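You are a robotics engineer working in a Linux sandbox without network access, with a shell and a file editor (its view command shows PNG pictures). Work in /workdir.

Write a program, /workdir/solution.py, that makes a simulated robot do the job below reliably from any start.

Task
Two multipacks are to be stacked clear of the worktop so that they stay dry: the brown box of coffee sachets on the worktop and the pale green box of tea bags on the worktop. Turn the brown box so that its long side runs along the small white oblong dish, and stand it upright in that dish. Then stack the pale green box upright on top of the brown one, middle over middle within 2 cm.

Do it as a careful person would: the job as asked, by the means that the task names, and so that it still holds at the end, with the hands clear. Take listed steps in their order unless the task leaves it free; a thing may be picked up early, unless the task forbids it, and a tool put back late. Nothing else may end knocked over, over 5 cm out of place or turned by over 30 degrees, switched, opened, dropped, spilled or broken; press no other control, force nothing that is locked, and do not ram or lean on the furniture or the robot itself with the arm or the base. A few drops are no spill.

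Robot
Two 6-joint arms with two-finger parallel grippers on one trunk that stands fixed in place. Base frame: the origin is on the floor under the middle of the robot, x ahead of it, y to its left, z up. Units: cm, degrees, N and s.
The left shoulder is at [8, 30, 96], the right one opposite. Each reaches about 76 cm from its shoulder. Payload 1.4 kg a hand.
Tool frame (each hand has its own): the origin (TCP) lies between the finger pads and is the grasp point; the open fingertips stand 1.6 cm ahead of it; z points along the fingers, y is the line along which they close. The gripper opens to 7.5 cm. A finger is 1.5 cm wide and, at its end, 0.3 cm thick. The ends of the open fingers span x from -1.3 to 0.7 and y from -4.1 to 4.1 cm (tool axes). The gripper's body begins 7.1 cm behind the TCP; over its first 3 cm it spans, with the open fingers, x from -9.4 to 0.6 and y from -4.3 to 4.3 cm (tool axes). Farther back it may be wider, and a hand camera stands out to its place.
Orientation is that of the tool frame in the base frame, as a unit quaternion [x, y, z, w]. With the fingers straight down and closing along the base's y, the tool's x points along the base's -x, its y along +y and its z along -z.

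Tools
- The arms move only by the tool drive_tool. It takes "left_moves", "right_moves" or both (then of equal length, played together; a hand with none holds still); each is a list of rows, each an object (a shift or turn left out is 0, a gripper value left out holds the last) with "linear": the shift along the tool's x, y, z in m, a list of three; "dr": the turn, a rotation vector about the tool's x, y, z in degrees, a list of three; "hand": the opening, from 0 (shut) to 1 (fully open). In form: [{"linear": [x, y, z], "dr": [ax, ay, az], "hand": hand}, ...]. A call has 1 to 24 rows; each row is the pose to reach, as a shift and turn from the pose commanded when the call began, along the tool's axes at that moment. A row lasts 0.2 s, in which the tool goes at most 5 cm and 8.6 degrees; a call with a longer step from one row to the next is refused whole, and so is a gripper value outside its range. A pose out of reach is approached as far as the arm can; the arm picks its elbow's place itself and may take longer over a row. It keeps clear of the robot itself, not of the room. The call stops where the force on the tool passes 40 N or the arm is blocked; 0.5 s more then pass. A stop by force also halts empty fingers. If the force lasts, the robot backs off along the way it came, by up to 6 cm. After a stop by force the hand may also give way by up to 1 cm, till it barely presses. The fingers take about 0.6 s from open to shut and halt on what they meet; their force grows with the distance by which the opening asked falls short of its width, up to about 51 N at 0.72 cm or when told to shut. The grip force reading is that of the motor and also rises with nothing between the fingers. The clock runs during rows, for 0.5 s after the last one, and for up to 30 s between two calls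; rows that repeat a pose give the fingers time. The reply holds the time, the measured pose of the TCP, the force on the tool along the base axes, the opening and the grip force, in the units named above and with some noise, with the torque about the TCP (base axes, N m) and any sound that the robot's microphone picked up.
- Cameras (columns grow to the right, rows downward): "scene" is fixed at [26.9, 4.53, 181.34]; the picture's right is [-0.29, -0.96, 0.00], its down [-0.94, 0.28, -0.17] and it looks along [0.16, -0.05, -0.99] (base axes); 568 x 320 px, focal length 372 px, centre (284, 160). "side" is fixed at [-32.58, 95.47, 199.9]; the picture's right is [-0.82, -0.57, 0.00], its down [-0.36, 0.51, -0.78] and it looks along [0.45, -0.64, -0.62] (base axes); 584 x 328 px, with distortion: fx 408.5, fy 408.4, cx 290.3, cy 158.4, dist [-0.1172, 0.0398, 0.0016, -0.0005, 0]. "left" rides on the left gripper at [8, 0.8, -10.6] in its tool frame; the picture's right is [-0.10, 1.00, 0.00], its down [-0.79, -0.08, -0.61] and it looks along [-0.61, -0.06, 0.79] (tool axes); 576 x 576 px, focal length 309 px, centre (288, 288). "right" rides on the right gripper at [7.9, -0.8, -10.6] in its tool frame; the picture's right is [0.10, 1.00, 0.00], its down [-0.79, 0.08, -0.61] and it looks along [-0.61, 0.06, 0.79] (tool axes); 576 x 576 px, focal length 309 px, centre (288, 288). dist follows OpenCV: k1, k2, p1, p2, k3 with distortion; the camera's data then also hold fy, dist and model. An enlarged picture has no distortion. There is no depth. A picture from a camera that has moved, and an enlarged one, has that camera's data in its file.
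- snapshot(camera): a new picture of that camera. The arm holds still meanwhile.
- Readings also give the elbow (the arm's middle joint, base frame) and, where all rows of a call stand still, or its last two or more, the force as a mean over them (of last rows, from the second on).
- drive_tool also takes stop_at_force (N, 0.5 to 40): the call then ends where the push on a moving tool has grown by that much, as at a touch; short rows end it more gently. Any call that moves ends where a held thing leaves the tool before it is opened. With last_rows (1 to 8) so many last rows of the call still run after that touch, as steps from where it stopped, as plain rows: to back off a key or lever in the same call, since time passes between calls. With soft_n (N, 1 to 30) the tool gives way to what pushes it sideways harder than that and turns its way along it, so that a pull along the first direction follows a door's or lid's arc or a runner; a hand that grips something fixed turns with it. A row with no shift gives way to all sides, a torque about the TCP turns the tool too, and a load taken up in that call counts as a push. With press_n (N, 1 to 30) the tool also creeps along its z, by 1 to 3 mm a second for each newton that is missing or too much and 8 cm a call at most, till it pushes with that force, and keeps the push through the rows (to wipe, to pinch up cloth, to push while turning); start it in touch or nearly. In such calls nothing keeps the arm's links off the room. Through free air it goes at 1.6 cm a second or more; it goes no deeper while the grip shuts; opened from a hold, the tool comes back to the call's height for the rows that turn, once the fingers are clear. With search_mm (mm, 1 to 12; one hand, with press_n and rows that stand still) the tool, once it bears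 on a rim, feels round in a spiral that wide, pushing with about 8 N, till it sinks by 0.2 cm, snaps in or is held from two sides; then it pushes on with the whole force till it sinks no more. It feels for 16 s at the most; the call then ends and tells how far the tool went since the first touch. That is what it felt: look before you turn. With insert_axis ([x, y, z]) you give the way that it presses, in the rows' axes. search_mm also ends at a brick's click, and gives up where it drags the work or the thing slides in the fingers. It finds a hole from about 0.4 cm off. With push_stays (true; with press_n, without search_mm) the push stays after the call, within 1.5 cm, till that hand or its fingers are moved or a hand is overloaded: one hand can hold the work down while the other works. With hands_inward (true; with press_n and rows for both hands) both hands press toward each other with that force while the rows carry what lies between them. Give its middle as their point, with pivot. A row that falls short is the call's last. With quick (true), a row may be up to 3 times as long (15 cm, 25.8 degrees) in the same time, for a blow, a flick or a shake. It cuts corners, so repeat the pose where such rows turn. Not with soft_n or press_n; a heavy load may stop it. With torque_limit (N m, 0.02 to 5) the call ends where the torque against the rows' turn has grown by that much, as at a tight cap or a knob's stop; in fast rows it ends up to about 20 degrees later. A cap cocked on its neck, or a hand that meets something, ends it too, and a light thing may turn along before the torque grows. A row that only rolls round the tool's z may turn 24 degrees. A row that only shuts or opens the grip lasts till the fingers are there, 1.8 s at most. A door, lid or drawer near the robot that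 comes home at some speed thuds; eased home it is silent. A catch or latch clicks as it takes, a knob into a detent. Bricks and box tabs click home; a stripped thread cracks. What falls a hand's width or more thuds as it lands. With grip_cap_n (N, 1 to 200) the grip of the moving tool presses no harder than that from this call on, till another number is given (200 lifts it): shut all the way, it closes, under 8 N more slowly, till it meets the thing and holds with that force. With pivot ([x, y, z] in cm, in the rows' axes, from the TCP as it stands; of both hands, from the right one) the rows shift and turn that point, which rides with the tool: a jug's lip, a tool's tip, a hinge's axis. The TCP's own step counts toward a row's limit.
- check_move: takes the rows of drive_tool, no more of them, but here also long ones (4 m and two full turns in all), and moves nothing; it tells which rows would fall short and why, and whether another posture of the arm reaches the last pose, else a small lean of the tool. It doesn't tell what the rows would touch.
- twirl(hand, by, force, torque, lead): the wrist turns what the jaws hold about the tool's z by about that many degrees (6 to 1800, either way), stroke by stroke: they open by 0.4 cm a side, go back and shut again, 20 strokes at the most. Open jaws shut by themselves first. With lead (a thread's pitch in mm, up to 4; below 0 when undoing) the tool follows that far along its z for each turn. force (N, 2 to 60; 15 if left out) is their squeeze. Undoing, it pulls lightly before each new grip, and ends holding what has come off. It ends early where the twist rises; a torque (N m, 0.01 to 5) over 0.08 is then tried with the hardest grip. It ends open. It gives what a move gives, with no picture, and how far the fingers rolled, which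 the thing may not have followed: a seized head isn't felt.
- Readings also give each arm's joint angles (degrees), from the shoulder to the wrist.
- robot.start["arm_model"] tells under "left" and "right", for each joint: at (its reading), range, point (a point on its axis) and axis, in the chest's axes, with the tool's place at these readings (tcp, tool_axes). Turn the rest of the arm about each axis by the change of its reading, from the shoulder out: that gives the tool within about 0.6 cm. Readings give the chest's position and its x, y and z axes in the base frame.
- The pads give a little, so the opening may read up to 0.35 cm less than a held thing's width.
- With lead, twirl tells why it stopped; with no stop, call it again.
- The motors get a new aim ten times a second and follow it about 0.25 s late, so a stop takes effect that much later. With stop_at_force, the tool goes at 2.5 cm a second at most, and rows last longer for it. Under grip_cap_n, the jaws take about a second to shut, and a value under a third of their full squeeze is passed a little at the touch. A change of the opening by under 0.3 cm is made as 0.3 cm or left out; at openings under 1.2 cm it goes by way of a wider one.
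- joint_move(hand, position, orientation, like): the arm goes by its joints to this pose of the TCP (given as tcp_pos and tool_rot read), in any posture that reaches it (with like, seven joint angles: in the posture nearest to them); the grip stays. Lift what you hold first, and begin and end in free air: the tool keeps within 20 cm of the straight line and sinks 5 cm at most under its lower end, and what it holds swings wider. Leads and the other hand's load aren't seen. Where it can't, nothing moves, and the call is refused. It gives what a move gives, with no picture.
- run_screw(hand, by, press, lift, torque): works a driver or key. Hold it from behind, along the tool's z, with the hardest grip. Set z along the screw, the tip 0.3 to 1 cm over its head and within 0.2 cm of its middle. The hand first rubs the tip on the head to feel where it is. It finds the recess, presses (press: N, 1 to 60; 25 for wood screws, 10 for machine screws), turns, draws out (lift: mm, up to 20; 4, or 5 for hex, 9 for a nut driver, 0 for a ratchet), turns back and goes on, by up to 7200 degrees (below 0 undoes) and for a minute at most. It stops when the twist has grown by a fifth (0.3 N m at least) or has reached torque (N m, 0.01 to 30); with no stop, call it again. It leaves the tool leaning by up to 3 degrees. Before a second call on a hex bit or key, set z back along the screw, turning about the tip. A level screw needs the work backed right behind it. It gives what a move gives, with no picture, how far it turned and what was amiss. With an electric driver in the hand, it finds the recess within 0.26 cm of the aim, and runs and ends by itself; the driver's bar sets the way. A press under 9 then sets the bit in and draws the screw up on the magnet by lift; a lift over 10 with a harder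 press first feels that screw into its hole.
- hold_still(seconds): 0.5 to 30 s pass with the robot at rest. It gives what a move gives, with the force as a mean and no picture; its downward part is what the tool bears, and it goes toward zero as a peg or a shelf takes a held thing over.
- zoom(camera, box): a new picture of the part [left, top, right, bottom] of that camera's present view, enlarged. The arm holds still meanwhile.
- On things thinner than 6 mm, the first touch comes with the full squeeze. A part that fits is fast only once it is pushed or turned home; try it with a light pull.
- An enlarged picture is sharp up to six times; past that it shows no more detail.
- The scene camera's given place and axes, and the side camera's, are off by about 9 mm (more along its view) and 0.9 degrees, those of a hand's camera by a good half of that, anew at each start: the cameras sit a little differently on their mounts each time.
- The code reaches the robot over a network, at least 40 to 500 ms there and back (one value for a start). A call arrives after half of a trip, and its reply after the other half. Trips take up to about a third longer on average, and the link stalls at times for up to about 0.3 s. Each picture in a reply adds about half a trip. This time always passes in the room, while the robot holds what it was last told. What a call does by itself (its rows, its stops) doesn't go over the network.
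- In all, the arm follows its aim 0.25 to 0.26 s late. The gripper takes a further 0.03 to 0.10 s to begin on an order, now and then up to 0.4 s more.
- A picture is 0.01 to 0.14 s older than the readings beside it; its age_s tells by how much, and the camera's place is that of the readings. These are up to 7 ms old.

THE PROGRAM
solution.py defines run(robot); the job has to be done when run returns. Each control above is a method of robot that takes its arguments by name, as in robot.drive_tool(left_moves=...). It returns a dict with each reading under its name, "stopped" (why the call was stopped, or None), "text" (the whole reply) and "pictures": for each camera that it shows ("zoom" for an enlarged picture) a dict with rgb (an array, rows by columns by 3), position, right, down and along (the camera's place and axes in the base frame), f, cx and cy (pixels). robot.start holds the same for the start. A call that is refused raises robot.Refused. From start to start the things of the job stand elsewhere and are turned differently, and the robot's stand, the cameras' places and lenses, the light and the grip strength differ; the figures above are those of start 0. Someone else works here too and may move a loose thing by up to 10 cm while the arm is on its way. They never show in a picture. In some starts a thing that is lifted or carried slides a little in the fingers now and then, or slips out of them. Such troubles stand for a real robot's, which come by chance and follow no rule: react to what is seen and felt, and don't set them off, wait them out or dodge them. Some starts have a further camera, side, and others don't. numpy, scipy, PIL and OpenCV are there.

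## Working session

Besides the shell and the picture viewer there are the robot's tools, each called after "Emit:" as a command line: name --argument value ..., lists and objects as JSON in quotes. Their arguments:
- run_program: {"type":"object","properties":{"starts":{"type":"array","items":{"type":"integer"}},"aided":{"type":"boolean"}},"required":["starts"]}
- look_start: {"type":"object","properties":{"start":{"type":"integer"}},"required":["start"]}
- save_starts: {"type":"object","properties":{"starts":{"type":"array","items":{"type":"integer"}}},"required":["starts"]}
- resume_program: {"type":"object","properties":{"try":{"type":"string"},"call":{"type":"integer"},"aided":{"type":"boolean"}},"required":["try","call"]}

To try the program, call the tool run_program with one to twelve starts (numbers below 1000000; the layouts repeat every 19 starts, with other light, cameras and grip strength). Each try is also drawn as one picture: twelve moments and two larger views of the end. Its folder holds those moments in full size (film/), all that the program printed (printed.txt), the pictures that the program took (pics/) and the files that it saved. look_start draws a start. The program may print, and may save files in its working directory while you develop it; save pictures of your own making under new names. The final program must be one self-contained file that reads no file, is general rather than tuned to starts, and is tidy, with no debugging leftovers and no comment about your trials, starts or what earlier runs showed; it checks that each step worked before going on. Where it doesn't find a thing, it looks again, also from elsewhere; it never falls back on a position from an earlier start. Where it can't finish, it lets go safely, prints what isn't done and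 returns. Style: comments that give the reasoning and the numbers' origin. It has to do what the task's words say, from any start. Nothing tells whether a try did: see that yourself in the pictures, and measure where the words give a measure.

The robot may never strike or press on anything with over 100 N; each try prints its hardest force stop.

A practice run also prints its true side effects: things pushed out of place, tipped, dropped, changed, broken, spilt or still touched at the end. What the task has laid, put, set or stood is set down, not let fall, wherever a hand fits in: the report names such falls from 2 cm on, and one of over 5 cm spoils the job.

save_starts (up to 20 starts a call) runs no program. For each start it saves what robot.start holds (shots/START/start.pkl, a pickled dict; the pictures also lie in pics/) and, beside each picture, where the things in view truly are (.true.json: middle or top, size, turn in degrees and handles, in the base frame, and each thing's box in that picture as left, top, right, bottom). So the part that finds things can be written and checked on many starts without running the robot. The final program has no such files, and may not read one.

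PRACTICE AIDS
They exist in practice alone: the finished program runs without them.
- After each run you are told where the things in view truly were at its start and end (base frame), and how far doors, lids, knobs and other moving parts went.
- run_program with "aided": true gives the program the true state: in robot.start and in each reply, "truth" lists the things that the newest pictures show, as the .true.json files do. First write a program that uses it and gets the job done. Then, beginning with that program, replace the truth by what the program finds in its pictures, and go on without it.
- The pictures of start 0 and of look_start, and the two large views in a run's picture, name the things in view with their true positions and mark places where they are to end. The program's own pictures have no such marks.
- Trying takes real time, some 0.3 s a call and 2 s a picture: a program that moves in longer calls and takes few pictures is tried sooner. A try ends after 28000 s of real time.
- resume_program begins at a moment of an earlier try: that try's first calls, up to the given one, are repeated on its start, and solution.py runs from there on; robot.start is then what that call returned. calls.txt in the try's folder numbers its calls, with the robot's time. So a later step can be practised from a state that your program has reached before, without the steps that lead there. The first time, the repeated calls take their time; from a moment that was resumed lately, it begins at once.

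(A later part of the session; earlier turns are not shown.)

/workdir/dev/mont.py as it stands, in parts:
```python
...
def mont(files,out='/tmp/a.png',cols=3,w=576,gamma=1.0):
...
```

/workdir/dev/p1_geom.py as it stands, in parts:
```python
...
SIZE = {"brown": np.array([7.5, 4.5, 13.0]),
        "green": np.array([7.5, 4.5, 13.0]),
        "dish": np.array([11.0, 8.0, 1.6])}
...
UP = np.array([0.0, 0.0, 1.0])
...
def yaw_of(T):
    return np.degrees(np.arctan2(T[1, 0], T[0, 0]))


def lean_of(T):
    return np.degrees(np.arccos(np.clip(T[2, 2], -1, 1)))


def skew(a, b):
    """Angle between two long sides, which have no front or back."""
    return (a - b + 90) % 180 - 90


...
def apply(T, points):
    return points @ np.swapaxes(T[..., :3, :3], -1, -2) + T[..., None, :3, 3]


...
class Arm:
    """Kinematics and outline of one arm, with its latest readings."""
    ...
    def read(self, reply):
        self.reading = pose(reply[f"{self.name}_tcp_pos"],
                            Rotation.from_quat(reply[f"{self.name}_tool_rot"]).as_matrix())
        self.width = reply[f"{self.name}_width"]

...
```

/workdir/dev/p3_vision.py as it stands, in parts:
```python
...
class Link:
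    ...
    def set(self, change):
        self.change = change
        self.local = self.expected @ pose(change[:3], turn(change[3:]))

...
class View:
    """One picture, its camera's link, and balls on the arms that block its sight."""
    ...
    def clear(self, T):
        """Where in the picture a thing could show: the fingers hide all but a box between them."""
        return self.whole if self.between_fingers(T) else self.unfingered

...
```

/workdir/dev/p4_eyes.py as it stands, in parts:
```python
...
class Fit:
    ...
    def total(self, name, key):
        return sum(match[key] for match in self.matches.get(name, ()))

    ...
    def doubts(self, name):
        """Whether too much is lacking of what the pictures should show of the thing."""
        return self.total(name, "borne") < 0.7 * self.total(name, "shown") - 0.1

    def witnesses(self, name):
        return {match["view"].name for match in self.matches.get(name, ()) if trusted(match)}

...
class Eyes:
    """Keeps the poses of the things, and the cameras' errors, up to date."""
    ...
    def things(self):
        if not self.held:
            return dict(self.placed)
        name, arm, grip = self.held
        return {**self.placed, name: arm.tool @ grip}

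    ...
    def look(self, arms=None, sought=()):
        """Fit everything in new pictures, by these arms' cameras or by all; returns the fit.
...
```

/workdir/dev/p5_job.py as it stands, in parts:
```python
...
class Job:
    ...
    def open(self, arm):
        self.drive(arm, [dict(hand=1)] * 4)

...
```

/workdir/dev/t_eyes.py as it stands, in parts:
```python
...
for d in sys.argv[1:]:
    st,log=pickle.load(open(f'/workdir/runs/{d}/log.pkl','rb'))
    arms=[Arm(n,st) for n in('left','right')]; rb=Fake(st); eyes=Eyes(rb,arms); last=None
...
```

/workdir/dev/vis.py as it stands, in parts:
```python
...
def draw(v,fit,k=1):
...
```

```bash
cd /workdir/dev; cat p4_eyes.py p5_job.py x_log.py vis.py mont.py
```

```text
# How far a pose may be off: cm along, then degrees about its x, y and z.
FIRM = (0.15, 0.15, 0.1, 0.2, 0.2, 1)     # standing where it has been seen well
FRESH = (1, 1, 0.3, 0.2, 0.2, 6)          # standing, to be measured anew
LOOSE = (1, 1, 0.7, 6, 6, 5)              # just let go of: it may lean
GRIPPED = (0.8, 0.3, 0.8, 0.8, 7, 0.8)    # tool axes: it can slide only in the pads' plane
UPRIGHT = 4.0           # a box with one edge on the dish's rim leans by 9 degrees or more


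class Fit:
    """The things' and the cameras' poses that best explain a set of pictures."""

    def __init__(self, views, links, reach):
        self.links = links
        for view in views:
            view.link.set(np.zeros(6))
        unknowns = [*links.values(), *(view.link for view in views)]
        # Each thing is first looked for in each picture alone, then all are fitted together.
        rough = [(link, match) for name, link in links.items() for view in views
                 for _, match in spot(view, name, [link.pose], self.others(name), reach)]
        for tolerance in (20, 6, 2, 1):
            adjust(unknowns, rough, tolerance)
        for near in (0.5, 0.3, 0.3):
            self.matches = {name: self.find_matches(views, name, near) for name in links}
            adjust(unknowns, [(links[name], match) for name in links
                              for match in self.matches[name] if trusted(match, 0.45)])
        self.things = {name: link.pose for name, link in links.items()}
        self.frames = {view.name: view.link.frame for view in views}

    def others(self, name):
        return [(other, link.pose) for other, link in self.links.items() if other != name]

    def find_matches(self, views, name, reach):
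        # Cupboards and glare can hide a thing from the fixed camera, so its "no" doesn't count.
        matches = [find_match(view, name, self.links[name].pose, self.others(name), reach)
                   for view in views]
        return [match for match in matches
                if match and (match["view"].name != "scene" or trusted(match, 0.5))]

    def total(self, name, key):
        return sum(match[key] for match in self.matches.get(name, ()))

    def evidence(self):
        """What is borne out by the pictures, less 0.6 of what should show and doesn't."""
        return sum(1.6 * self.total(name, "borne") - 0.6 * self.total(name, "shown")
                   for name in self.links)

    def doubts(self, name):
        """Whether too much is lacking of what the pictures should show of the thing."""
        return self.total(name, "borne") < 0.7 * self.total(name, "shown") - 0.1

    def witnesses(self, name):
        return {match["view"].name for match in self.matches.get(name, ()) if trusted(match)}

    def sees(self, name):
        return bool(self.witnesses(name)) and not self.doubts(name)

    def is_sure(self, name):
        """Whether there is enough of the thing to fix its pose; a dish has no print to add."""
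        return self.sees(name) and self.total(name, "borne") > (0.8 if name == "dish" else 1.5)


class Eyes:
    """Keeps the poses of the things, and the cameras' errors, up to date."""

    def __init__(self, robot, arms):
        self.robot, self.arms = robot, arms
        self.placed, self.spreads = {}, {}
        self.held = None                # (name, arm, the box's pose in the tool frame)
        self.spots = []                 # where things have stood
        self.scene = camera_pose(robot.start["pictures"]["scene"])
        self.calibrated = set()         # cameras that have had two things in view at once

    @property
    def things(self):
        if not self.held:
            return dict(self.placed)
        name, arm, grip = self.held
        return {**self.placed, name: arm.tool @ grip}

    def hand_view(self, arm):
        picture = self.robot.snapshot(camera=arm.name)["pictures"][arm.name]
        # A hand's error is mostly fixed in its tool frame: once measured, it changes by only
        # some millimetres and a degree or so with posture and load.
        spread = np.repeat((0.4, 1.2) if arm.name in self.calibrated else (0.7, 3), 3)
        link = Link(arm.tool, spread, inverse(arm.reading) @ camera_pose(picture))
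        other = next(a for a in self.arms if a is not arm)
        centres, radii = other.balls(other.tool, other.width)
        return View(arm.name, picture, link, (centres[0], radii), finger_corners(arm.width))

    def scene_view(self):
        """The fixed camera's picture, enlarged round the things once they are known."""
        whole = self.robot.start["pictures"]["scene"]
        box = full = np.tile(whole["rgb"].shape[1::-1], 2) * [0, 0, 1, 1]
        if len(self.things) == len(SIZE):
            corners = np.concatenate([T[:3, 3] + OUTLINE * [24, 24, 18] for T in self.things.values()])
            local = apply(inverse(self.scene), corners)
            pixels = whole["f"] * local[:, :2] / local[:, 2:] + [whole["cx"], whole["cy"]]
            box = np.clip([*pixels.min(0), *pixels.max(0)], 0, np.tile(full[2:], 2))
        if min(box[2:] - box[:2]) < 40:
            box = full
        picture = self.robot.zoom(camera="scene", box=[int(v) for v in box])["pictures"]["zoom"]
        link = Link(self.scene, np.full(6, 0.2 if "scene" in self.calibrated else 0.6))
        balls = [arm.balls(arm.tool, arm.width) for arm in self.arms]
        blockers = np.concatenate([c[0] for c, _ in balls]), np.concatenate([r for _, r in balls])
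        return View("scene", picture, link, blockers)

    def standing(self, name, T):
        """The nearest pose in which the thing stands upright on what is under it."""
        level = WORKTOP
        if name != "dish":
            level = np.clip(T[2, 3], WORKTOP, WORKTOP + 0.6)       # the hob lies 0.6 cm proud
            for under, height in (("dish", DISH_FLOOR), ("brown", BOX_HEIGHT)):
                if under != name and under in self.placed:
                    top = raised(self.placed[under], height)
                    if gap(top, T)[0] < 3.5:
                        level = top[2, 3]
        return upright([*T[:2, 3], level], yaw_of(T))

    def links(self, views, things, spreads):
        links = {name: Link(T if spreads[name] == LOOSE else self.standing(name, T), spreads[name])
                 for name, T in things.items()}
        if self.held:
            name, arm, grip = self.held
            hand = next(view.link for view in views if view.name == arm.name)
            links[name] = Link(np.eye(4), GRIPPED, grip, hand)
        return links

    def search(self, views, name, others):
        """The likeliest poses of an upright thing anywhere on the worktop in reach."""
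        places = [(x, y, WORKTOP) for x in range(24, 85, 6) for y in range(-42, 43, 6)]
        places = np.array(places + [T[:3, 3] + UP * BOX_HEIGHT for other, T in others
                                    if (name, other) == ("green", "brown")])
        found = []
        for view in views:
            # Only places with some of the right colour about them are worth an outline.
            coarse = cv2.blur(view.maps[name] * view.unfingered, (25, 25))
            local = apply(inverse(view.link.pose), places + UP * SIZE[name][2] / 2)
            likely = (local[:, 2] > 8) & (lookup(coarse, view.project(local)) > 0.08)
            guesses = [upright(place, yaw) for place in places[likely] for yaw in range(0, 180, 20)]
            found += [(match["support"] ** 2 * match["borne"], self.standing(name, T))
                      for T, match in spot(view, name, guesses, others, 3.6, tries=8)
                      if match["borne"] > 0.45 and lean_of(T) < 12]
        distinct = []
        for _, T in sorted(found, key=lambda option: -option[0]):
            if not any(gap(T, U)[0] < 1.5 and abs(skew(yaw_of(T), yaw_of(U))) < 8 for U in distinct):
                distinct.append(T)
        return distinct[:5]

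    def look(self, arms=None, sought=()):
        """Fit everything in new pictures, by these arms' cameras or by all; returns the fit.

        Those of the things `sought` that aren't seen where they were are looked for elsewhere.
        """
        views = [self.hand_view(arm) for arm in arms or self.arms]
        views += [] if arms else [self.scene_view()]
        reach = 2.0 if all(view.name in self.calibrated for view in views) else 4.4
        best = Fit(views, self.links(views, self.things, self.spreads), reach)
        for name in sought:
            if not best.sees(name):
                # A thing is taken to have moved only if that fits clearly better.
                needed = best.evidence() + 0.35
                things, spreads = best.things, {**self.spreads, name: FRESH}
                for T in self.search(views, name, best.others(name)):
                    fit = Fit(views, self.links(views, {**things, name: T}, spreads), 4.4)
                    if fit.evidence() > needed and fit.sees(name):
                        best, needed, self.spreads = fit, fit.evidence(), spreads
        self.adopt(best)
        return best

    def survey(self):
        """Measure all that stands on the worktop anew; returns the fit."""
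        self.spreads = {name: FRESH if spread == FIRM else spread
                        for name, spread in self.spreads.items()}
        return self.look(sought=[name for name in ("green", "brown", "dish")
                                 if not self.held or name != self.held[0]])

    def adopt(self, fit):
        self.scene = fit.frames.get("scene", self.scene)
        for arm in self.arms:
            if arm.name in fit.frames:
                arm.error = inverse(arm.reading) @ fit.frames[arm.name]
        for camera in fit.frames:
            if sum(camera in fit.witnesses(name) for name in fit.things) >= 2:
                self.calibrated.add(camera)
        for name, T in fit.things.items():
            if self.held and name == self.held[0]:
                self.grasp(name, self.held[1], T)
            elif fit.sees(name):
                self.placed[name] = T
                if self.spreads[name] != FIRM and fit.is_sure(name) and lean_of(T) < UPRIGHT:
                    self.spreads[name] = FIRM
                    self.spots.append(T[:2, 3])

    def grasp(self, name, arm, T):
        """Note a box at T in the shut jaws, which square it up and bring it to their middle."""
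        grip = inverse(arm.tool) @ T
        across = np.array([0, np.sign(grip[1, 1]), 0])
        up = grip[:3, 2] * [1, 0, 1] / np.hypot(grip[0, 2], grip[2, 2])
        axes = np.column_stack([np.cross(across, up), across, up])
        # The camera's mount is off by some millimetres, and so is the middle as it sees it.
        aside = np.clip(grip[1, 3], -0.6, 0.6) if self.held else 0
        self.held = name, arm, pose((grip[0, 3], aside, grip[2, 3]), axes)
        self.placed.pop(name, None)

    def let_go(self):
        name = self.held[0]
        self.placed, self.spreads[name], self.held = self.things, LOOSE, None


# ---------------------------------------------------------------- the job

GRIP_FORCE = 30         # N: some ten times what the 190 g box needs, and it leaves no dent
HOLDING = (3.9, 5.0)    # openings that mean the 4.5 cm box is between the pads
MOVES = 10              # the job takes two to four; the rest is for starting over


class Job:
    def __init__(self, robot):
        self.robot = robot
        self.arms = [Arm(name, robot.start) for name in ("left", "right")]
        self.eyes = Eyes(robot, self.arms)
        self.origin = None              # where the held box was picked up

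    @property
    def planner(self):
        return Planner(self.arms, self.eyes.things, self.eyes.spots)

    # ------------------------------------------------------------ moving

    def drive(self, arm, rows, **options):
        try:
            reply = self.robot.drive_tool(**{f"{arm.name}_moves": rows}, **options)
        except self.robot.Refused as refusal:
            raise Trouble(f"a move was refused: {refusal}") from None
        for each in self.arms:
            each.read(reply)
        if self.eyes.held and self.eyes.held[1] is arm and arm.width < HOLDING[0]:
            name = self.eyes.held[0]
            self.eyes.let_go()
            raise Trouble(f"the {name} box slipped out of the fingers")
        if reply["stopped"]:
            raise Trouble(f"the {arm.name} hand was stopped: {reply['stopped']}")

    def follow(self, arm, way, speed):
        """Take the tool along `way` at `speed` cm/s, easing in and out of each leg.

        The rows are reckoned from where the hand is, not from where it was sent, so each
        move also makes up for what the soft joints left undone.
        """
        way, poses = [arm.tool, *way], []
        for A, B in zip(way, way[1:]):
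            distance, angle = gap(A, B)
            # A row lasts 0.2 s and may turn 8.6 degrees; easing makes the longest 1.57 times the mean.
            count = int(1.57 * max(distance / (0.2 * speed), angle / 8)) + 1
            poses += list(between(A, B, (1 - np.cos(np.pi * np.arange(1, count + 1) / count)) / 2))
        poses = [arm.reading, *(T @ inverse(arm.error) for T in poses)]
        for first in range(0, len(poses) - 1, 24):
            steps = [inverse(poses[first]) @ T for T in poses[first + 1:first + 25]]
            self.drive(arm, [dict(linear=list(step[:3, 3] / 100), dr=list(turn_vector(step[:3, :3])))
                             for step in steps])

    def settle(self, arm, T, speed):
        """Go to a pose, and again while the hand trails by more than a reading can be trusted."""
        for _ in range(4):
            distance, angle = gap(arm.tool, T)
            if distance < 0.25 and angle < 1:
                break
            self.follow(arm, [T], speed)

    def travel(self, arm, T):
        distance, angle = gap(arm.tool, T)
        if distance > 1.5 or angle > 5:
            self.follow(arm, self.planner.free_way(arm, arm.tool, T)[1:], 15)

    def open(self, arm):
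        self.drive(arm, [dict(hand=1)] * 4)

    # ------------------------------------------------------------ looking

    def survey(self):
        """Find all three things, from the lookouts and, if need be, with the cameras swung round."""
        for swing, tilt in ((0, 38), (0, 52), (-25, 38), (25, 38), (0, 22)):
            for arm in self.arms:
                if not self.eyes.held or arm is not self.eyes.held[1]:
                    self.travel(arm, self.planner.rest(arm, swing, tilt))
            fit = self.eyes.survey()
            unsure = [name for name in SIZE if not fit.is_sure(name)
                      and not (self.eyes.held and name == self.eyes.held[0])]
            if not unsure:
                return
        raise Trouble("not found: " + ", ".join(unsure))

    def is_placed(self, name):
        """Whether the box stands where the task wants it, with a margin for the cameras' errors."""
        things = self.eyes.things
        box, under = things[name], things[SUPPORT[name]]
        if lean_of(box) > UPRIGHT or (self.eyes.held and self.eyes.held[0] == name):
            return False
        x, y, z = (inverse(under) @ box)[:3, 3]
        if name == "green":
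            return np.hypot(x, y) < 1.3 and abs(z - BOX_HEIGHT) < 1
        # The dish's floor leaves 1.45 cm all round the box.
        return (max(abs(x), abs(y)) < 1.6 and abs(z - DISH_FLOOR) < 1
                and abs(skew(yaw_of(box), yaw_of(under))) < 8)

    # ------------------------------------------------------------ handling a box

    def pick(self, plan):
        """Close in on the box in short steps, looking after each, then grip and lift it."""
        name, arm = plan["name"], plan["arm"]
        self.travel(arm, backed(plan["source"] @ plan["grip"], STAND_OFF))
        distances = [STAND_OFF, 7.5, 5, 2.5, 0]
        for _ in range(len(distances) + 4):
            fit = self.eyes.look(self.arms if len(distances) == 5 else [arm], sought=[name])
            box = self.eyes.things[name]
            distance, angle = gap(box, plan["source"])
            if arm.name not in fit.witnesses(name) or distance > 2 or angle > 10:
                raise Trouble(f"the {name} box is not where it was")
            # The open jaws leave 1.5 cm a side; the hand goes on only while well within that.
            target = box @ plan["grip"]
            miss = inverse(backed(target, distances[0])) @ arm.tool
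            if abs(miss[1, 3]) < 0.5 and gap(miss, np.eye(4))[0] < 1 and gap(miss, np.eye(4))[1] < 4:
                distances.pop(0)
                if not distances:
                    break
            self.settle(arm, backed(target, distances[0]), 8)
        else:
            raise Trouble(f"the hand does not line up with the {name} box")
        self.drive(arm, [dict(hand=0)] * 5, grip_cap_n=GRIP_FORCE)
        if not HOLDING[0] < arm.width < HOLDING[1]:
            raise Trouble(f"the jaws shut to {arm.width} cm on the {name} box")
        self.origin = box
        self.eyes.grasp(name, arm, box)
        # The arm sags by some 2.5 cm as it takes the weight, so the lift is made up in steps.
        start = arm.tool
        for height in (1.2, 1.5, HOVER, HOVER):
            self.follow(arm, [raised(start, height)], 6)

    def tool_for(self, box):
        """The tool pose that brings the held box to this pose, as it now sits in the fingers."""
        return box @ inverse(self.eyes.held[2])

    def check(self, plan, arms=None):
        """Look at the held box and at its place; returns the goal as that now lies."""
        name = plan["name"]
        under = [SUPPORT[name]] if plan["final"] else []
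        fit = self.eyes.look(arms, sought=under)
        if not fit.witnesses(name):
            raise Trouble(f"the {name} box is not seen in the hand")
        if not plan["final"]:
            return plan["goal"]
        goal = min((T for T, _ in self.planner.goals(name)), key=lambda T: gap(T, plan["goal"])[1])
        if fit.doubts(under[0]) or gap(goal, plan["goal"])[0] > 2.5 or (
                name == "brown" and gap(goal, plan["goal"])[1] > 12):
            raise Trouble(f"the place for the {name} box is not where it was")
        return goal

    def carry(self, plan):
        """Follow the way leg by leg, looking before each for a slide in the fingers."""
        for waypoint in plan["way"][1:]:
            distance, angle = gap(self.eyes.things[plan["name"]], waypoint)
            if distance > 1 or angle > 5:
                self.check(plan, self.arms)
                self.settle(plan["arm"], self.tool_for(waypoint), 10)

    def set_down(self, plan):
        """Bring the box over its goal by eye, at two heights, then lower it till it stands."""
        name, arm = plan["name"], plan["arm"]
        heights = [HOVER, 1.7]          # the second still clears the dish's rim
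        for _ in range(10):
            goal = self.check(plan)
            box = self.eyes.things[name]
            aside = np.linalg.norm((box - goal)[:2, 3])
            if aside < (0.7 if len(heights) == 2 else 0.4) and gap(box, goal)[1] < 4:
                if len(heights) == 1 or not heights.pop(0):
                    if self.touch_down(plan, goal):
                        return
            self.settle(arm, self.tool_for(raised(goal, heights[0])), 5)
        raise Trouble(f"the {name} box does not come to stand on its place")

    def touch_down(self, plan, goal):
        """Lower the box till the hand sinks no more; returns whether it then stands on the goal.

        The force reading is too rough for 2 N, but the soft arm just stops on contact. Friction
        can hold it for a step or two as well, so three still steps are waited for.
        """
        arm, target, still = plan["arm"], self.tool_for(goal), 0
        while still < 3 and arm.tool[2, 3] > target[2, 3] - 1.2:
            level = arm.tool[2, 3]
            self.follow(arm, [raised(target, level - 0.4 - target[2, 3])], 4)
            still = still + 1 if level - arm.tool[2, 3] < 0.1 else 0
        goal = self.check(plan)
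        box = self.eyes.things[plan["name"]]
        foot = apply(box, OUTLINE * SIZE[plan["name"]])[:, 2].min()
        return (still == 3 and foot < goal[2, 3] + 0.7 and lean_of(box) < 8
                and np.linalg.norm((box - goal)[:2, 3]) < 0.9)

    def release(self, arm):
        name = self.eyes.held[0]
        self.eyes.let_go()
        self.open(arm)
        self.follow(arm, [self.planner.way_out(arm, [name])], 6)
        self.eyes.look()

    # ------------------------------------------------------------ the whole

    def plan_anew(self, troubles):
        """A plan for the box in hand: to its place, or after repeated trouble back where it was."""
        name, arm, _ = self.eyes.held
        self.survey()
        planner = self.planner
        if troubles < 2 and (name == "brown" or self.is_placed("brown")):
            plan = planner.delivery(name, arm, planner.goals(name))
            if plan:
                return dict(plan, final=True)
        plan = planner.delivery(name, arm, [(self.origin @ upright((0, 0, 0), yaw), abs(yaw) / 30)
                                            for yaw in range(-90, 91, 15)])
        if not plan:
            raise Trouble(f"no place within reach for the {name} box")
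        return dict(plan, final=False)

    def back_off(self, arm):
        """After trouble, get the hand clear: up if it holds a box, else open and out."""
        if self.eyes.held:
            self.follow(arm, [raised(arm.tool, 2)], 6)
        else:
            self.open(arm)
            self.follow(arm, [self.planner.way_out(arm, [])], 6)

    def work(self):
        for arm in self.arms:
            self.follow(arm, [raised(arm.tool, 12), lookouts(arm)[0]], 15)
        troubles = 0
        for _ in range(MOVES):
            if self.eyes.held:
                plan = self.plan_anew(troubles)
            else:
                self.survey()
                if self.is_placed("brown") and self.is_placed("green"):
                    return True
                plan, troubles = self.planner.next_move(self.is_placed("brown")), 0
            arm = plan["arm"]
            try:
                self.travel(self.planner.other(arm), self.planner.viewpoint(plan))
                if not self.eyes.held:
                    self.pick(plan)
                self.carry(plan)
                self.set_down(plan)
                self.release(arm)
            except Trouble as trouble:
                print(f"Starting over: {trouble}.")
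                troubles += 1
                self.back_off(arm)
        return False


def run(robot):
    job = Job(robot)
    try:
        print("Done." if job.work() else "Not done.")
    except Trouble as trouble:
        print(f"Not done: {trouble}.")


# ---- development only
import pickle as _pk, time as _tm, traceback as _tb
_LOG=[]; _TXT=[]; _ST=dict(pics=[],truth={},n=0,t=0)
def _say(*a): _TXT.append(' '.join(str(x) for x in a))
np.set_printoptions(precision=1,suppress=True,linewidth=200)
class _Rec:
    def __init__(s,r): s.r=r; s.start=r.start; s.Refused=r.Refused; s.note(r.start)
    def note(s,r):
        for t in r.get('truth',[]):
            k={'instant coffee box':'brown','lotus tea box':'green','soap dish':'dish'}.get(t['name'])
            if k and 'centre' in t: _ST['truth'][k]=(np.array(t['centre'],float),t['yaw'],t['tilt'])
        if 't' in r: _ST['t']=r['t']; _ST['read']={k:v for k,v in r.items() if k not in('pictures','truth','text','arm_model')}
        return r
    def drive_tool(s,**k):
        _ST['n']+=1; r=s.note(s.r.drive_tool(**k))
        if r['stopped'] or 'sound' in r: _say('   #%d STOP'%_ST['n'],r['stopped'],r.get('sound'))
        return r
    def pic(s,r,c,key):
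        _ST['n']+=1; _ST['pics'].append((c,_ST['n'],{k:v for k,v in r['pictures'][key].items() if k!='rgb'})); return s.note(r)
    def snapshot(s,camera): return s.pic(s.r.snapshot(camera=camera),camera,camera)
    def zoom(s,camera,box): return s.pic(s.r.zoom(camera=camera,box=box),camera,'zoom')
def _report(eyes,fit,truth):
    o=' '.join((k[0]+':'+''.join(sorted(c[0] for c in fit.witnesses(k)))+'?'*int(fit.doubts(k))+'%.1f'%fit.total(k,'borne')).ljust(8) for k in SIZE)
    for k,T in eyes.things.items():
        if k in truth: c,y,t=truth[k]; o+=' %s%s %.0f'%(k[0],apply(T,UP[None]*SIZE[k][2]/2)[0]-c,skew(yaw_of(T),y))+(' L%.0f/%d'%(lean_of(T),t) if t>1 or lean_of(T)>2 else '')
    return o
_look=Eyes.look
def _look2(s,arms=None,sought=()):
    before=dict(placed=dict(s.placed),spreads=dict(s.spreads),held=s.held and (s.held[0],s.held[1].name,s.held[2]),scene=s.scene,calibrated=set(s.calibrated),errors=[a.error for a in s.arms])
    _ST['pics']=[]; t=_tm.process_time(); fit=_look(s,arms,sought); t=_tm.process_time()-t
    _LOG.append(dict(before=before,arms=arms and [a.name for a in arms],sought=list(sought),pics=_ST['pics'],read=_ST['read'],truth=dict(_ST['truth']),tag=_ST.get('tag')))
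    _say('  L%d #%d %.1fs'%(len(_LOG)-1,_ST['n'],t),_report(s,fit,_ST['truth']))
    return fit
Eyes.look=_look2
def _wrap(name):
    f=getattr(Job,name)
    def g(s,*a):
        _ST['tag']=name; p=a[0] if a and isinstance(a[0],dict) else None
        _say('#%d t=%.0f'%(_ST['n'],_ST['t']),name,*([p['name'],p['arm'].name,p['final'],'tilt %.0f'%(180-lean_of(p['grip'])),p['goal'][:3,3],'%.0f'%yaw_of(p['goal'])] if p and name=='pick' else []))
        try: r=f(s,*a)
        except Trouble as e: _say('   TROUBLE',e); raise
        if name=='touch_down': _say('   ->',r)
        return r
    setattr(Job,name,g)
for _n in('survey','pick','carry','set_down','touch_down','release','back_off','plan_anew'): _wrap(_n)
_follow=Job.follow
def _follow2(s,arm,way,speed):
    A=arm.tool; _follow(s,arm,way,speed)
    _say('     #%d %s go %.1f/%.0f miss %s/%.1f w%.2f m%.0f'%(_ST['n'],arm.name[0],*gap(A,way[-1]),(arm.tool-way[-1])[:3,3],gap(arm.tool,way[-1])[1],arm.width,arm.margin(arm.reading)[0]))
Job.follow=_follow2
_run=run
def run(robot):
    try: _run(_Rec(robot))
    except Exception: _say(_tb.format_exc()); print(_tb.format_exc()[-600:])
    finally:
        print('t=%.0f calls=%d'%(_ST['t'],_ST['n']))
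        st=dict(robot.start); st['pictures']={'scene':st['pictures']['scene']}
        _pk.dump((st,_LOG),open('log.pkl','wb')); open('trace.txt','w').write('\n'.join(_TXT)+'\n')
import pickle,sys,time,os
for f in('p1_geom','p2_plan','p3_vision','p4_eyes'): exec(compile(open(f'/workdir/dev/{f}.py').read(),f,'exec'))
from mont import mont
np.set_printoptions(precision=1,suppress=True,linewidth=200)
_vi=View.__init__
def _init(s,name,picture,*a,**k): _vi(s,name,picture,*a,**k); s.raw=picture['rgb']; s.__class__.last[name]=s
View.__init__=_init; View.last={}
COL={'brown':(255,0,255),'green':(255,0,0),'dish':(0,120,255)}
def draw(v,fit,k=1):
    im=cv2.resize(v.raw,None,fx=k,fy=k,interpolation=cv2.INTER_CUBIC); im=(255*(im/255)**.75).astype(np.uint8)
    keep=v.link; v.link=Link(fit.frames[v.name],FIRM,keep.mount); y=14
    for n,T in fit.things.items():
        l=v.outline(n,T,[(m,U) for m,U in fit.things.items() if m!=n])
        for p in (l[1] if len(l[0]) else []): cv2.circle(im,tuple(int(np.clip(x,-9999,9999)) for x in np.round((p+.5)*k-.5)),1,COL[n],-1)
        for m in fit.matches[n]:
            if m['view'] is v: cv2.putText(im,'%s %.2f/%.2f'%(n,m['support'],m['shown']),(2,im.shape[0]-y),0,.55,(255,255,0),2); y+=18
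    v.link=keep
    return im
import sys
from PIL import Image
def mont(files,out='/tmp/a.png',cols=3,w=576,gamma=1.0):
    ims=[Image.open(f).convert('RGB') if isinstance(f,str) else Image.fromarray(f) for f in files]
    ims=[i.resize((w,int(i.height*w/i.width)),Image.LANCZOS) if i.width!=w else i for i in ims]
    rows=[ims[i:i+cols] for i in range(0,len(ims),cols)]
    W=Image.new('RGB',(w*min(cols,len(ims)),sum(max(i.height for i in r) for r in rows)));y=0
    for r in rows:
        for k,i in enumerate(r): W.paste(i,(k*w,y))
        y+=max(i.height for i in r)
    if gamma!=1: W=W.point(lambda v:255*(v/255)**gamma)
    W.save(out)
if __name__=='__main__': mont(sys.argv[3:],cols=int(sys.argv[1]),w=int(sys.argv[2]))
```

```bash
cd /workdir/runs; ls 007_start7 007_start7/pics | head -30; grep -v '^     #' 007_start7/trace.txt | cut -c1-170 | tail -60
```

```text
007_start7:
calls.txt
film
film.png
log.pkl
pics
printed.txt
solution.py
trace.txt

007_start7/pics:
000_left.json
000_left.png
000_right.json
000_right.png
000_scene.json
000_scene.png
000_side.json
000_side.png
004_left.json
004_left.png
005_right.json
005_right.png
006_zoom.json
006_zoom.png
010_left.json
010_left.png
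011_right.json
011_right.png
015_left.json
  L28 #135 0.3s b:lrs3.2 g:lrs4.7 d:lrs2.2 d[ 0.3 -0.3  0.1] -0 g[ 0.3 -0.1  0.1] 0 b[ 0.4 -0.4  0. ] 0
#136 t=168 pick green right True tilt 50 [40.6 -1.6 93.4] 52
  L29 #139 0.2s b:lr2.5  g:lr2.0  d:l0.5   d[ 0.4 -0.3  0. ] 0 g[ 0.4 -0.1  0.1] 1 b[ 0.4 -0.3  0.1] 1
  L30 #142 0.3s b:lr2.4  g:lr1.9  d:l0.5   d[ 0.4 -0.3  0. ] 0 g[ 0.4 -0.1  0.1] 1 b[ 0.3 -0.3  0. ] 0
  L31 #144 0.1s b:r0.3   g:r1.1   d:0.0    d[ 0.4 -0.3  0. ] 0 g[ 0.4 -0.1  0.1] 1 b[ 0.3 -0.3  0. ] 0
  L32 #146 1.2s b:0.2    g:r1.7   d:0.0    d[ 0.4 -0.3  0. ] 0 g[ 1.8 34.9 -0.1] -80 b[ 0.3 -0.3  0. ] 0
   TROUBLE the green box is not where it was
#146 t=179 back_off
#148 t=185 survey
  L33 #153 2.5s b:lrs3.3 g:lrs4.6 d:lrs2.0 d[ 0.3 -0.6  0.1] -0 g[ 0.3 -0.4  0.1] 0 b[ 0.4 -0.6  0. ] 0
#154 t=197 pick green right True tilt 50 [40.6 -1.8 93.4] 52
  L34 #157 0.3s b:lr2.2  g:lr2.1  d:l0.5   d[ 0.3 -0.5  0.1] 0 g[ 0.4 -0.5  0.1] 1 b[ 0.3 -0.6  0. ] 0
  L35 #160 0.2s b:lr2.1  g:lr2.0  d:l0.5   d[ 0.3 -0.5  0.1] 1 g[ 0.4 -0.5  0.1] 1 b[ 0.3 -0.6  0. ] 0
  L36 #162 0.1s b:r0.3   g:r1.0   d:0.0    d[ 0.3 -0.5  0.1] 1 g[ 0.4 -0.5  0.1] 1 b[ 0.3 -0.6  0.1] 0
  L37 #164 1.2s b:0.2    g:r1.6   d:0.0    d[ 0.3 -0.5  0.1] 1 g[ 2.2 34.4 -0. ] 78 b[ 0.3 -0.6  0.1] 0
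   TROUBLE the green box is not where it was
#164 t=208 back_off
#166 t=214 survey
  L38 #171 3.0s b:lrs3.2 g:lrs4.7 d:lrs2.0 d[ 0.3 -0.9  0.1] -0 g[ 0.3 -0.7  0.1] 0 b[ 0.3 -1.   0. ] 0
#172 t=227 pick green right True tilt 50 [40.6 -2.2 93.4] 52
  L39 #175 0.2s b:lr2.2  g:lr2.1  d:l0.5   d[ 0.3 -0.9  0.1] 0 g[ 0.4 -0.8  0.1] 1 b[ 0.3 -0.9  0. ] 0
  L40 #181 0.2s b:lr2.1  g:lr2.0  d:l0.5   d[ 0.3 -0.8  0.1] 1 g[ 0.4 -0.8  0. ] 1 b[ 0.3 -0.9  0. ] 0
  L41 #184 0.1s b:r0.3   g:r1.1   d:0.0    d[ 0.3 -0.8  0.1] 1 g[ 0.4 -0.8  0.1] 1 b[ 0.3 -0.9  0. ] 0
  L42 #186 1.0s b:0.1    g:r1.8   d:0.0    d[ 0.3 -0.8  0.1] 1 g[ 1.6 34.4 -0.1] -81 b[ 0.3 -0.9  0. ] 0
   TROUBLE the green box is not where it was
#186 t=241 back_off
#188 t=248 survey
  L43 #193 2.4s b:lrs3.2 g:lrs4.7 d:lrs2.1 d[ 0.2 -1.1  0.1] -0 g[ 0.3 -0.9  0.1] 0 b[ 0.3 -1.1  0.1] 0
#194 t=260 pick green right True tilt 50 [40.5 -2.3 93.5] 52
  L44 #197 0.2s b:lr2.2  g:lr2.1  d:l0.5   d[ 0.3 -1.1  0.1] 0 g[ 0.3 -1.   0.1] 1 b[ 0.2 -1.1  0.1] 0
  L45 #200 0.2s b:lr2.1  g:lr2.0  d:l0.5   d[ 0.3 -1.   0.1] 1 g[ 0.3 -1.   0.1] 1 b[ 0.2 -1.1  0. ] 0
  L46 #202 0.1s b:r0.3   g:r1.0   d:0.0    d[ 0.3 -1.   0.1] 1 g[ 0.3 -1.   0.1] 1 b[ 0.2 -1.1  0.1] 0
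  L47 #204 0.9s b:0.2    g:r1.6   d:0.0    d[ 0.3 -1.   0.1] 1 g[ 2.  34.  -0.1] -81 b[ 0.2 -1.1  0.1] 0
   TROUBLE the green box is not where it was
#204 t=270 back_off
#206 t=276 survey
  L48 #211 2.7s b:lrs3.3 g:lrs4.7 d:lrs2.1 d[ 0.2 -1.1  0. ] -0 g[ 0.3 -0.9  0.1] 0 b[ 0.2 -1.1  0. ] 1
#212 t=288 pick green right True tilt 50 [40.4 -2.2 93.4] 53
  L49 #215 0.2s b:lr2.2  g:lr2.0  d:l0.5   d[ 0.2 -1.   0.1] 0 g[ 0.3 -1.   0. ] 1 b[ 0.2 -1.   0. ] 0
  L50 #218 0.2s b:lr2.1  g:lr2.0  d:l0.5   d[ 0.2 -1.   0.1] 1 g[ 0.3 -1.   0. ] 1 b[ 0.2 -1.   0. ] 0
  L51 #220 0.9s b:r0.3   g:?0.7   d:0.0    d[ 0.2 -1.   0.1] 1 g[ 0.3 -1.   0. ] 1 b[ 0.2 -1.   0. ] 0
   TROUBLE the green box is not where it was
#220 t=297 back_off
#222 t=304 survey
  L52 #227 0.3s b:lr2.7  g:lrs4.7 d:lrs2.0 d[ 0.  -1.2  0.1] -1 g[ 0.1 -1.1  0.1] -0 b[ 0.  -1.2  0. ] 1
#228 t=313 pick green right True tilt 50 [40.2 -2.4 93.4] 53
  L53 #231 0.2s b:lr2.1  g:lr2.1  d:l0.5   d[ 0.  -1.2  0.1] 0 g[ 0.1 -1.1  0.1] 1 b[ 0.  -1.2  0. ] 0
  L54 #237 0.2s b:lr2.1  g:lr2.0  d:l0.5   d[ 0.  -1.1  0.1] 1 g[ 0.1 -1.1  0.1] 1 b[ 0.  -1.2  0. ] 0
  L55 #240 0.8s b:r0.3   g:?0.7   d:0.0    d[ 0.  -1.1  0.1] 1 g[ 0.1 -1.1  0.1] 1 b[-0.  -1.2  0. ] 0
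   TROUBLE the green box is not where it was
#240 t=326 back_off
#242 t=332 survey
  L56 #247 0.3s b:lr3.1  g:lrs4.6 d:lrs2.1 d[-0.1 -1.3  0.1] -1 g[-0.1 -1.1  0.1] 0 b[-0.1 -1.3  0. ] 1
#248 t=341 pick green right True tilt 50 [40.2 -2.5 93.4] 53
  L57 #251 0.2s b:lr2.2  g:lr2.1  d:l0.5   d[-0.1 -1.2  0.1] 0 g[-0.  -1.2  0.1] 1 b[-0.1 -1.3  0. ] 0
  L58 #257 0.2s b:lr2.0  g:lr1.9  d:l0.5   d[-0.1 -1.2  0. ] 1 g[-0.  -1.2  0.1] 1 b[-0.1 -1.3  0. ] -0
  L59 #260 0.1s b:r0.3   g:r1.0   d:0.0    d[-0.1 -1.2  0. ] 1 g[-0.  -1.2  0.1] 1 b[-0.1 -1.3  0. ] -0
  L60 #262 1.0s b:0.2    g:r1.8   d:0.0    d[-0.1 -1.2  0. ] 1 g[ 1.2 34.  -0.1] -80 b[-0.1 -1.3  0. ] -0
   TROUBLE the green box is not where it was
#262 t=355 back_off
```

```bash
cd /workdir/runs; grep -v '^     #' 007_start4/trace.txt | cut -c1-170 | tail -50
```

```text
  L0 #6 9.3s b:lrs4.3 g:lrs3.7 d:lrs2.8 g[ 1.1 -0.7  0. ] 5 b[ 1.3 -0.6 -0. ] -1 d[ 1.2 -0.7  0.1] 0
#7 t=24 pick green right False tilt 70 [58.3  9.7 80. ] -10
  L1 #10 3.1s b:l1.4   g:l?2.1  d:l0.6   g[ 1.1 -0.7  0. ] 5 b[ 1.3 -0.6 -0.1] -1 d[ 1.2 -0.7  0. ] 0
   TROUBLE the green box is not where it was
#10 t=28 back_off
#12 t=37 survey
  L2 #17 0.3s b:lrs4.3 g:lr3.2  d:lrs2.8 g[ 0.9 -0.4  0.1] 8 b[ 1.2 -0.4 -0. ] -0 d[ 1.1 -0.5  0.2] 1
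#18 t=48 pick green right False tilt 70 [58.1  9.9 80.1] -7
  L3 #21 3.2s b:l1.4   g:l?2.1  d:l0.6   g[ 0.9 -0.4  0.1] 8 b[ 1.3 -0.4 -0. ] -1 d[ 1.1 -0.6  0. ] 1
   TROUBLE the green box is not where it was
#21 t=53 back_off
#23 t=62 survey
  L4 #28 0.4s b:lrs4.3 g:lr3.2  d:lrs2.8 g[ 0.7 -0.3  0.1] 8 b[ 1.  -0.3 -0. ] -0 d[ 0.9 -0.4  0.2] 1
#29 t=73 pick green right False tilt 70 [57.8 10.  80.1] -7
  L5 #32 2.8s b:l1.4   g:l?2.1  d:l0.6   g[ 0.7 -0.3  0.1] 8 b[ 1.1 -0.2 -0. ] -1 d[ 0.9 -0.5  0.1] 1
   TROUBLE the green box is not where it was
#32 t=78 back_off
#34 t=86 survey
  L6 #39 0.3s b:lrs4.2 g:lr3.2  d:lrs2.8 g[ 0.6 -0.2  0.1] 7 b[ 0.9 -0.2 -0. ] -0 d[ 0.8 -0.3  0.2] 1
#40 t=97 pick green right False tilt 70 [57.7 10.1 80.1] -8
  L7 #43 2.8s b:l1.4   g:lr2.5  d:l0.6   g[ 0.5 -0.1 -0.2] 3 b[ 1.1 -0.1 -0.1] -0 d[ 0.7 -0.3 -0. ] 1
  L8 #46 0.2s b:l1.3   g:l2.5   d:l0.6   g[ 0.4 -0.1 -0. ] 3 b[ 1.1 -0.1 -0.1] -1 d[ 0.8 -0.3  0. ] 1
   TROUBLE the green box is not where it was
#46 t=107 back_off
#48 t=114 survey
  L9 #53 2.7s b:lrs4.1 g:lrs3.7 d:lrs2.8 g[ 0.5 -0.1  0.2] 0 b[0.6 0.1 0.3] 0 d[ 0.6 -0.   0.4] 1
#54 t=127 pick green right False tilt 75 [57.6 10.2 80.2] -15
  L10 #57 0.2s b:l1.2   g:lr3.0  d:l0.6   g[0.5 0.  0.1] 1 b[0.6 0.  0. ] 0 d[ 0.6 -0.1  0.1] 1
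  L11 #60 0.2s b:l1.2   g:lr3.0  d:l0.6   g[0.5 0.  0.1] 1 b[0.6 0.  0. ] -0 d[ 0.6 -0.2  0. ] 1
  L12 #63 0.1s b:0.0    g:r1.1   d:0.0    g[0.5 0.1 0.1] 1 b[0.6 0.  0. ] -0 d[ 0.6 -0.2  0. ] 1
  L13 #65 0.1s b:0.0    g:r1.0   d:0.0    g[0.5 0.1 0.1] 1 b[0.6 0.  0. ] -0 d[ 0.6 -0.2  0. ] 1
  L14 #67 0.1s b:0.0    g:r0.8   d:0.0    g[0.5 0.1 0.1] 1 b[0.6 0.  0. ] -0 d[ 0.6 -0.2  0. ] 1
  L15 #69 0.1s b:0.0    g:r0.8   d:0.0    g[0.5 0.1 0.1] 1 b[0.6 0.  0. ] -0 d[ 0.6 -0.2  0. ] 1
#74 t=152 carry
  L16 #76 0.2s b:l0.9   g:lr2.6  d:l0.6   b[0.6 0.  0. ] -0 d[ 0.6 -0.2 -0. ] 0 g[0.6 0.1 0. ] 1
  L17 #81 0.2s b:l1.0   g:lr2.4  d:l0.6   b[0.6 0.  0. ] -0 d[ 0.6 -0.2 -0. ] 0 g[ 0.4  0.1 -0. ] 1
#83 t=162 set_down
  L18 #86 0.3s b:ls2.0  g:lrs3.5 d:s1.3   b[ 0.6 -0.   0. ] 0 d[ 0.5 -0.1  0. ] 1 g[ 0.4 -0.1 -0.2] 1 L1/2
  L19 #92 0.3s b:ls1.8  g:lrs3.3 d:s1.3   b[ 0.6 -0.  -0. ] 1 d[ 0.5 -0.1  0. ] 1 g[ 0.5 -0.1 -0.2] 1
#92 t=168 touch_down
  L20 #98 0.3s b:ls1.6  g:lrs3.4 d:s1.2   b[ 0.6 -0.  -0. ] 1 d[ 0.5 -0.2  0. ] 1 g[ 0.5 -0.1 -0.2] 1
   -> False
  L21 #101 0.3s b:ls1.6  g:lrs3.3 d:s1.2   b[ 0.6 -0.1 -0. ] 1 d[ 0.5 -0.2  0. ] 1 g[ 0.5 -0.1 -0.2] 1
#101 t=172 touch_down
  L22 #115 0.3s b:s1.0   g:lrs3.4 d:s1.3   b[ 0.6 -0.1 -0.1] 1 d[ 0.5 -0.2  0. ] 1 g[ 0.4 -0.1 -0.1] 2
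   -> True
#115 t=187 release
  L23 #120 0.4s b:rs2.6  g:lrs4.3 d:rs1.7  b[ 0.5 -0.  -0.1] 1 d[ 0.5 -0.1 -0. ] 1 g[ 0.4 -0.2 -0. ] 2
#120 t=195 survey
   TROUBLE no free way for the left hand
```

```bash
cd /workdir/dev; cat > replay.py <<'EOF'
"""python3 replay.py RUN L1 L2 ... : re-run logged looks, draw overlays to /tmp/a.png"""
exec(open('/workdir/dev/vis.py').read())
from PIL import Image
import glob
def load(run):
    d=glob.glob(f'/workdir/runs/*{run}')[-1] if not os.path.isdir(run) else run
    st,log=pickle.load(open(d+'/log.pkl','rb')); return d,st,log
class Fake:
    def __init__(s,d,st,L): s.d=d; s.start=st; s.L=L
    def get(s,c,key):
        cam,n,meta=next(p for p in s.L['pics'] if p[0]==c)
        return {'pictures':{key:dict(meta,rgb=np.array(Image.open(f'{s.d}/pics/{n:03d}_{key}.png').convert('RGB')))}}
    def snapshot(s,camera): return s.get(camera,camera)
    def zoom(s,camera,box): return s.get(camera,'zoom')
def setup(d,st,L):
    arms=[Arm(n,st) for n in('left','right')]; b=L['before']
    for a,e in zip(arms,b['errors']): a.read(L['read']); a.error=e
    E=Eyes(Fake(d,st,L),arms); E.placed=dict(b['placed']); E.spreads=dict(b['spreads']); E.scene=b['scene']; E.calibrated=set(b['calibrated'])
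    by={a.name:a for a in arms}
    E.held=b['held'] and (b['held'][0],by[b['held'][1]],b['held'][2])
    return E,(L['arms'] and [by[n] for n in L['arms']])
def report(eyes,fit,truth):
    o=' '.join((k[0]+':'+''.join(sorted(c[0] for c in fit.witnesses(k)))+'?'*int(fit.doubts(k))+'%.1f'%fit.total(k,'borne')).ljust(8) for k in SIZE)
    for k,T in eyes.things.items():
        if k in truth: c,y,t=truth[k]; o+=' %s%s %.0f'%(k[0],apply(T,UP[None]*SIZE[k][2]/2)[0]-c,skew(yaw_of(T),y))+(' L%.0f/%d'%(lean_of(T),t) if t>1 or lean_of(T)>2 else '')
    return o
def replay(d,st,L,sought=True):
    E,arms=setup(d,st,L); View.last.clear()
    fit=E.look(arms,L['sought'] if sought else ())
    return E,fit
if __name__=='__main__':
    d,st,log=load(sys.argv[1]); ims=[]
    for a in sys.argv[2:]:
        ns=a.endswith('n'); i=int(a.rstrip('n')); E,fit=replay(d,st,log[i],not ns)
        print(i,log[i]['tag'],report(E,fit,log[i]['truth']))
        for n in fit.matches: print('    ',n,[(m['view'].name,round(m['support'],2),round(m['shown'],2)) for m in fit.matches[n]])
        ims+=[draw(v,fit) for v in View.last.values()]
    mont(ims,cols=min(3,len(ims)),w=576 if len(ims)<7 else 480)
EOF
OMP_NUM_THREADS=1 python3 replay.py 007_start7 30 31 32n 32 51n
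```

```text
30 pick b:?0.0   g:?0.1   d:?0.0   d[ 0.4 -0.3  0. ] 0 g[ 0.4 -0.1  0.1] 1 b[ 0.4 -0.3  0.1] 1
     dish [('left', np.float64(0.0), np.float64(0.52))]
     green [('left', np.float64(0.0), np.float64(0.89)), ('right', np.float64(0.04), np.float64(1.6))]
     brown [('left', np.float64(0.01), np.float64(1.99)), ('right', np.float64(0.0), np.float64(0.44))]Traceback (most recent call last):
  File "/workdir/dev/replay.py", line 34, in <module>
    ns=a.endswith('n'); i=int(a.rstrip('n')); E,fit=replay(d,st,log[i],not ns)
                                                    ~~~~~~^^^^^^^^^^^^^^^^^^^^
  File "/workdir/dev/replay.py", line 29, in replay
    fit=E.look(arms,L['sought'] if sought else ())
  File "p4_eyes", line 156, in look
  File "p4_eyes", line 83, in hand_view
  File "/workdir/dev/replay.py", line 13, in snapshot
    def snapshot(s,camera): return s.get(camera,camera)
                                   ~~~~~^^^^^^^^^^^^^^^
  File "/workdir/dev/replay.py", line 12, in get
    return {'pictures':{key:dict(meta,rgb=np.array(Image.open(f'{s.d}/pics/{n:03d}_{key}.png').convert('RGB')))}}
                                                   ~~~~~~~~~~^^^^^^^^^^^^^^^^^^^^^^^^^^^^^^^^^
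    fp = builtins.open(filename, "rb")
FileNotFoundError: [Errno 2] No such file or directory: '/workdir/runs/007_start7/pics/144_right.png'
```

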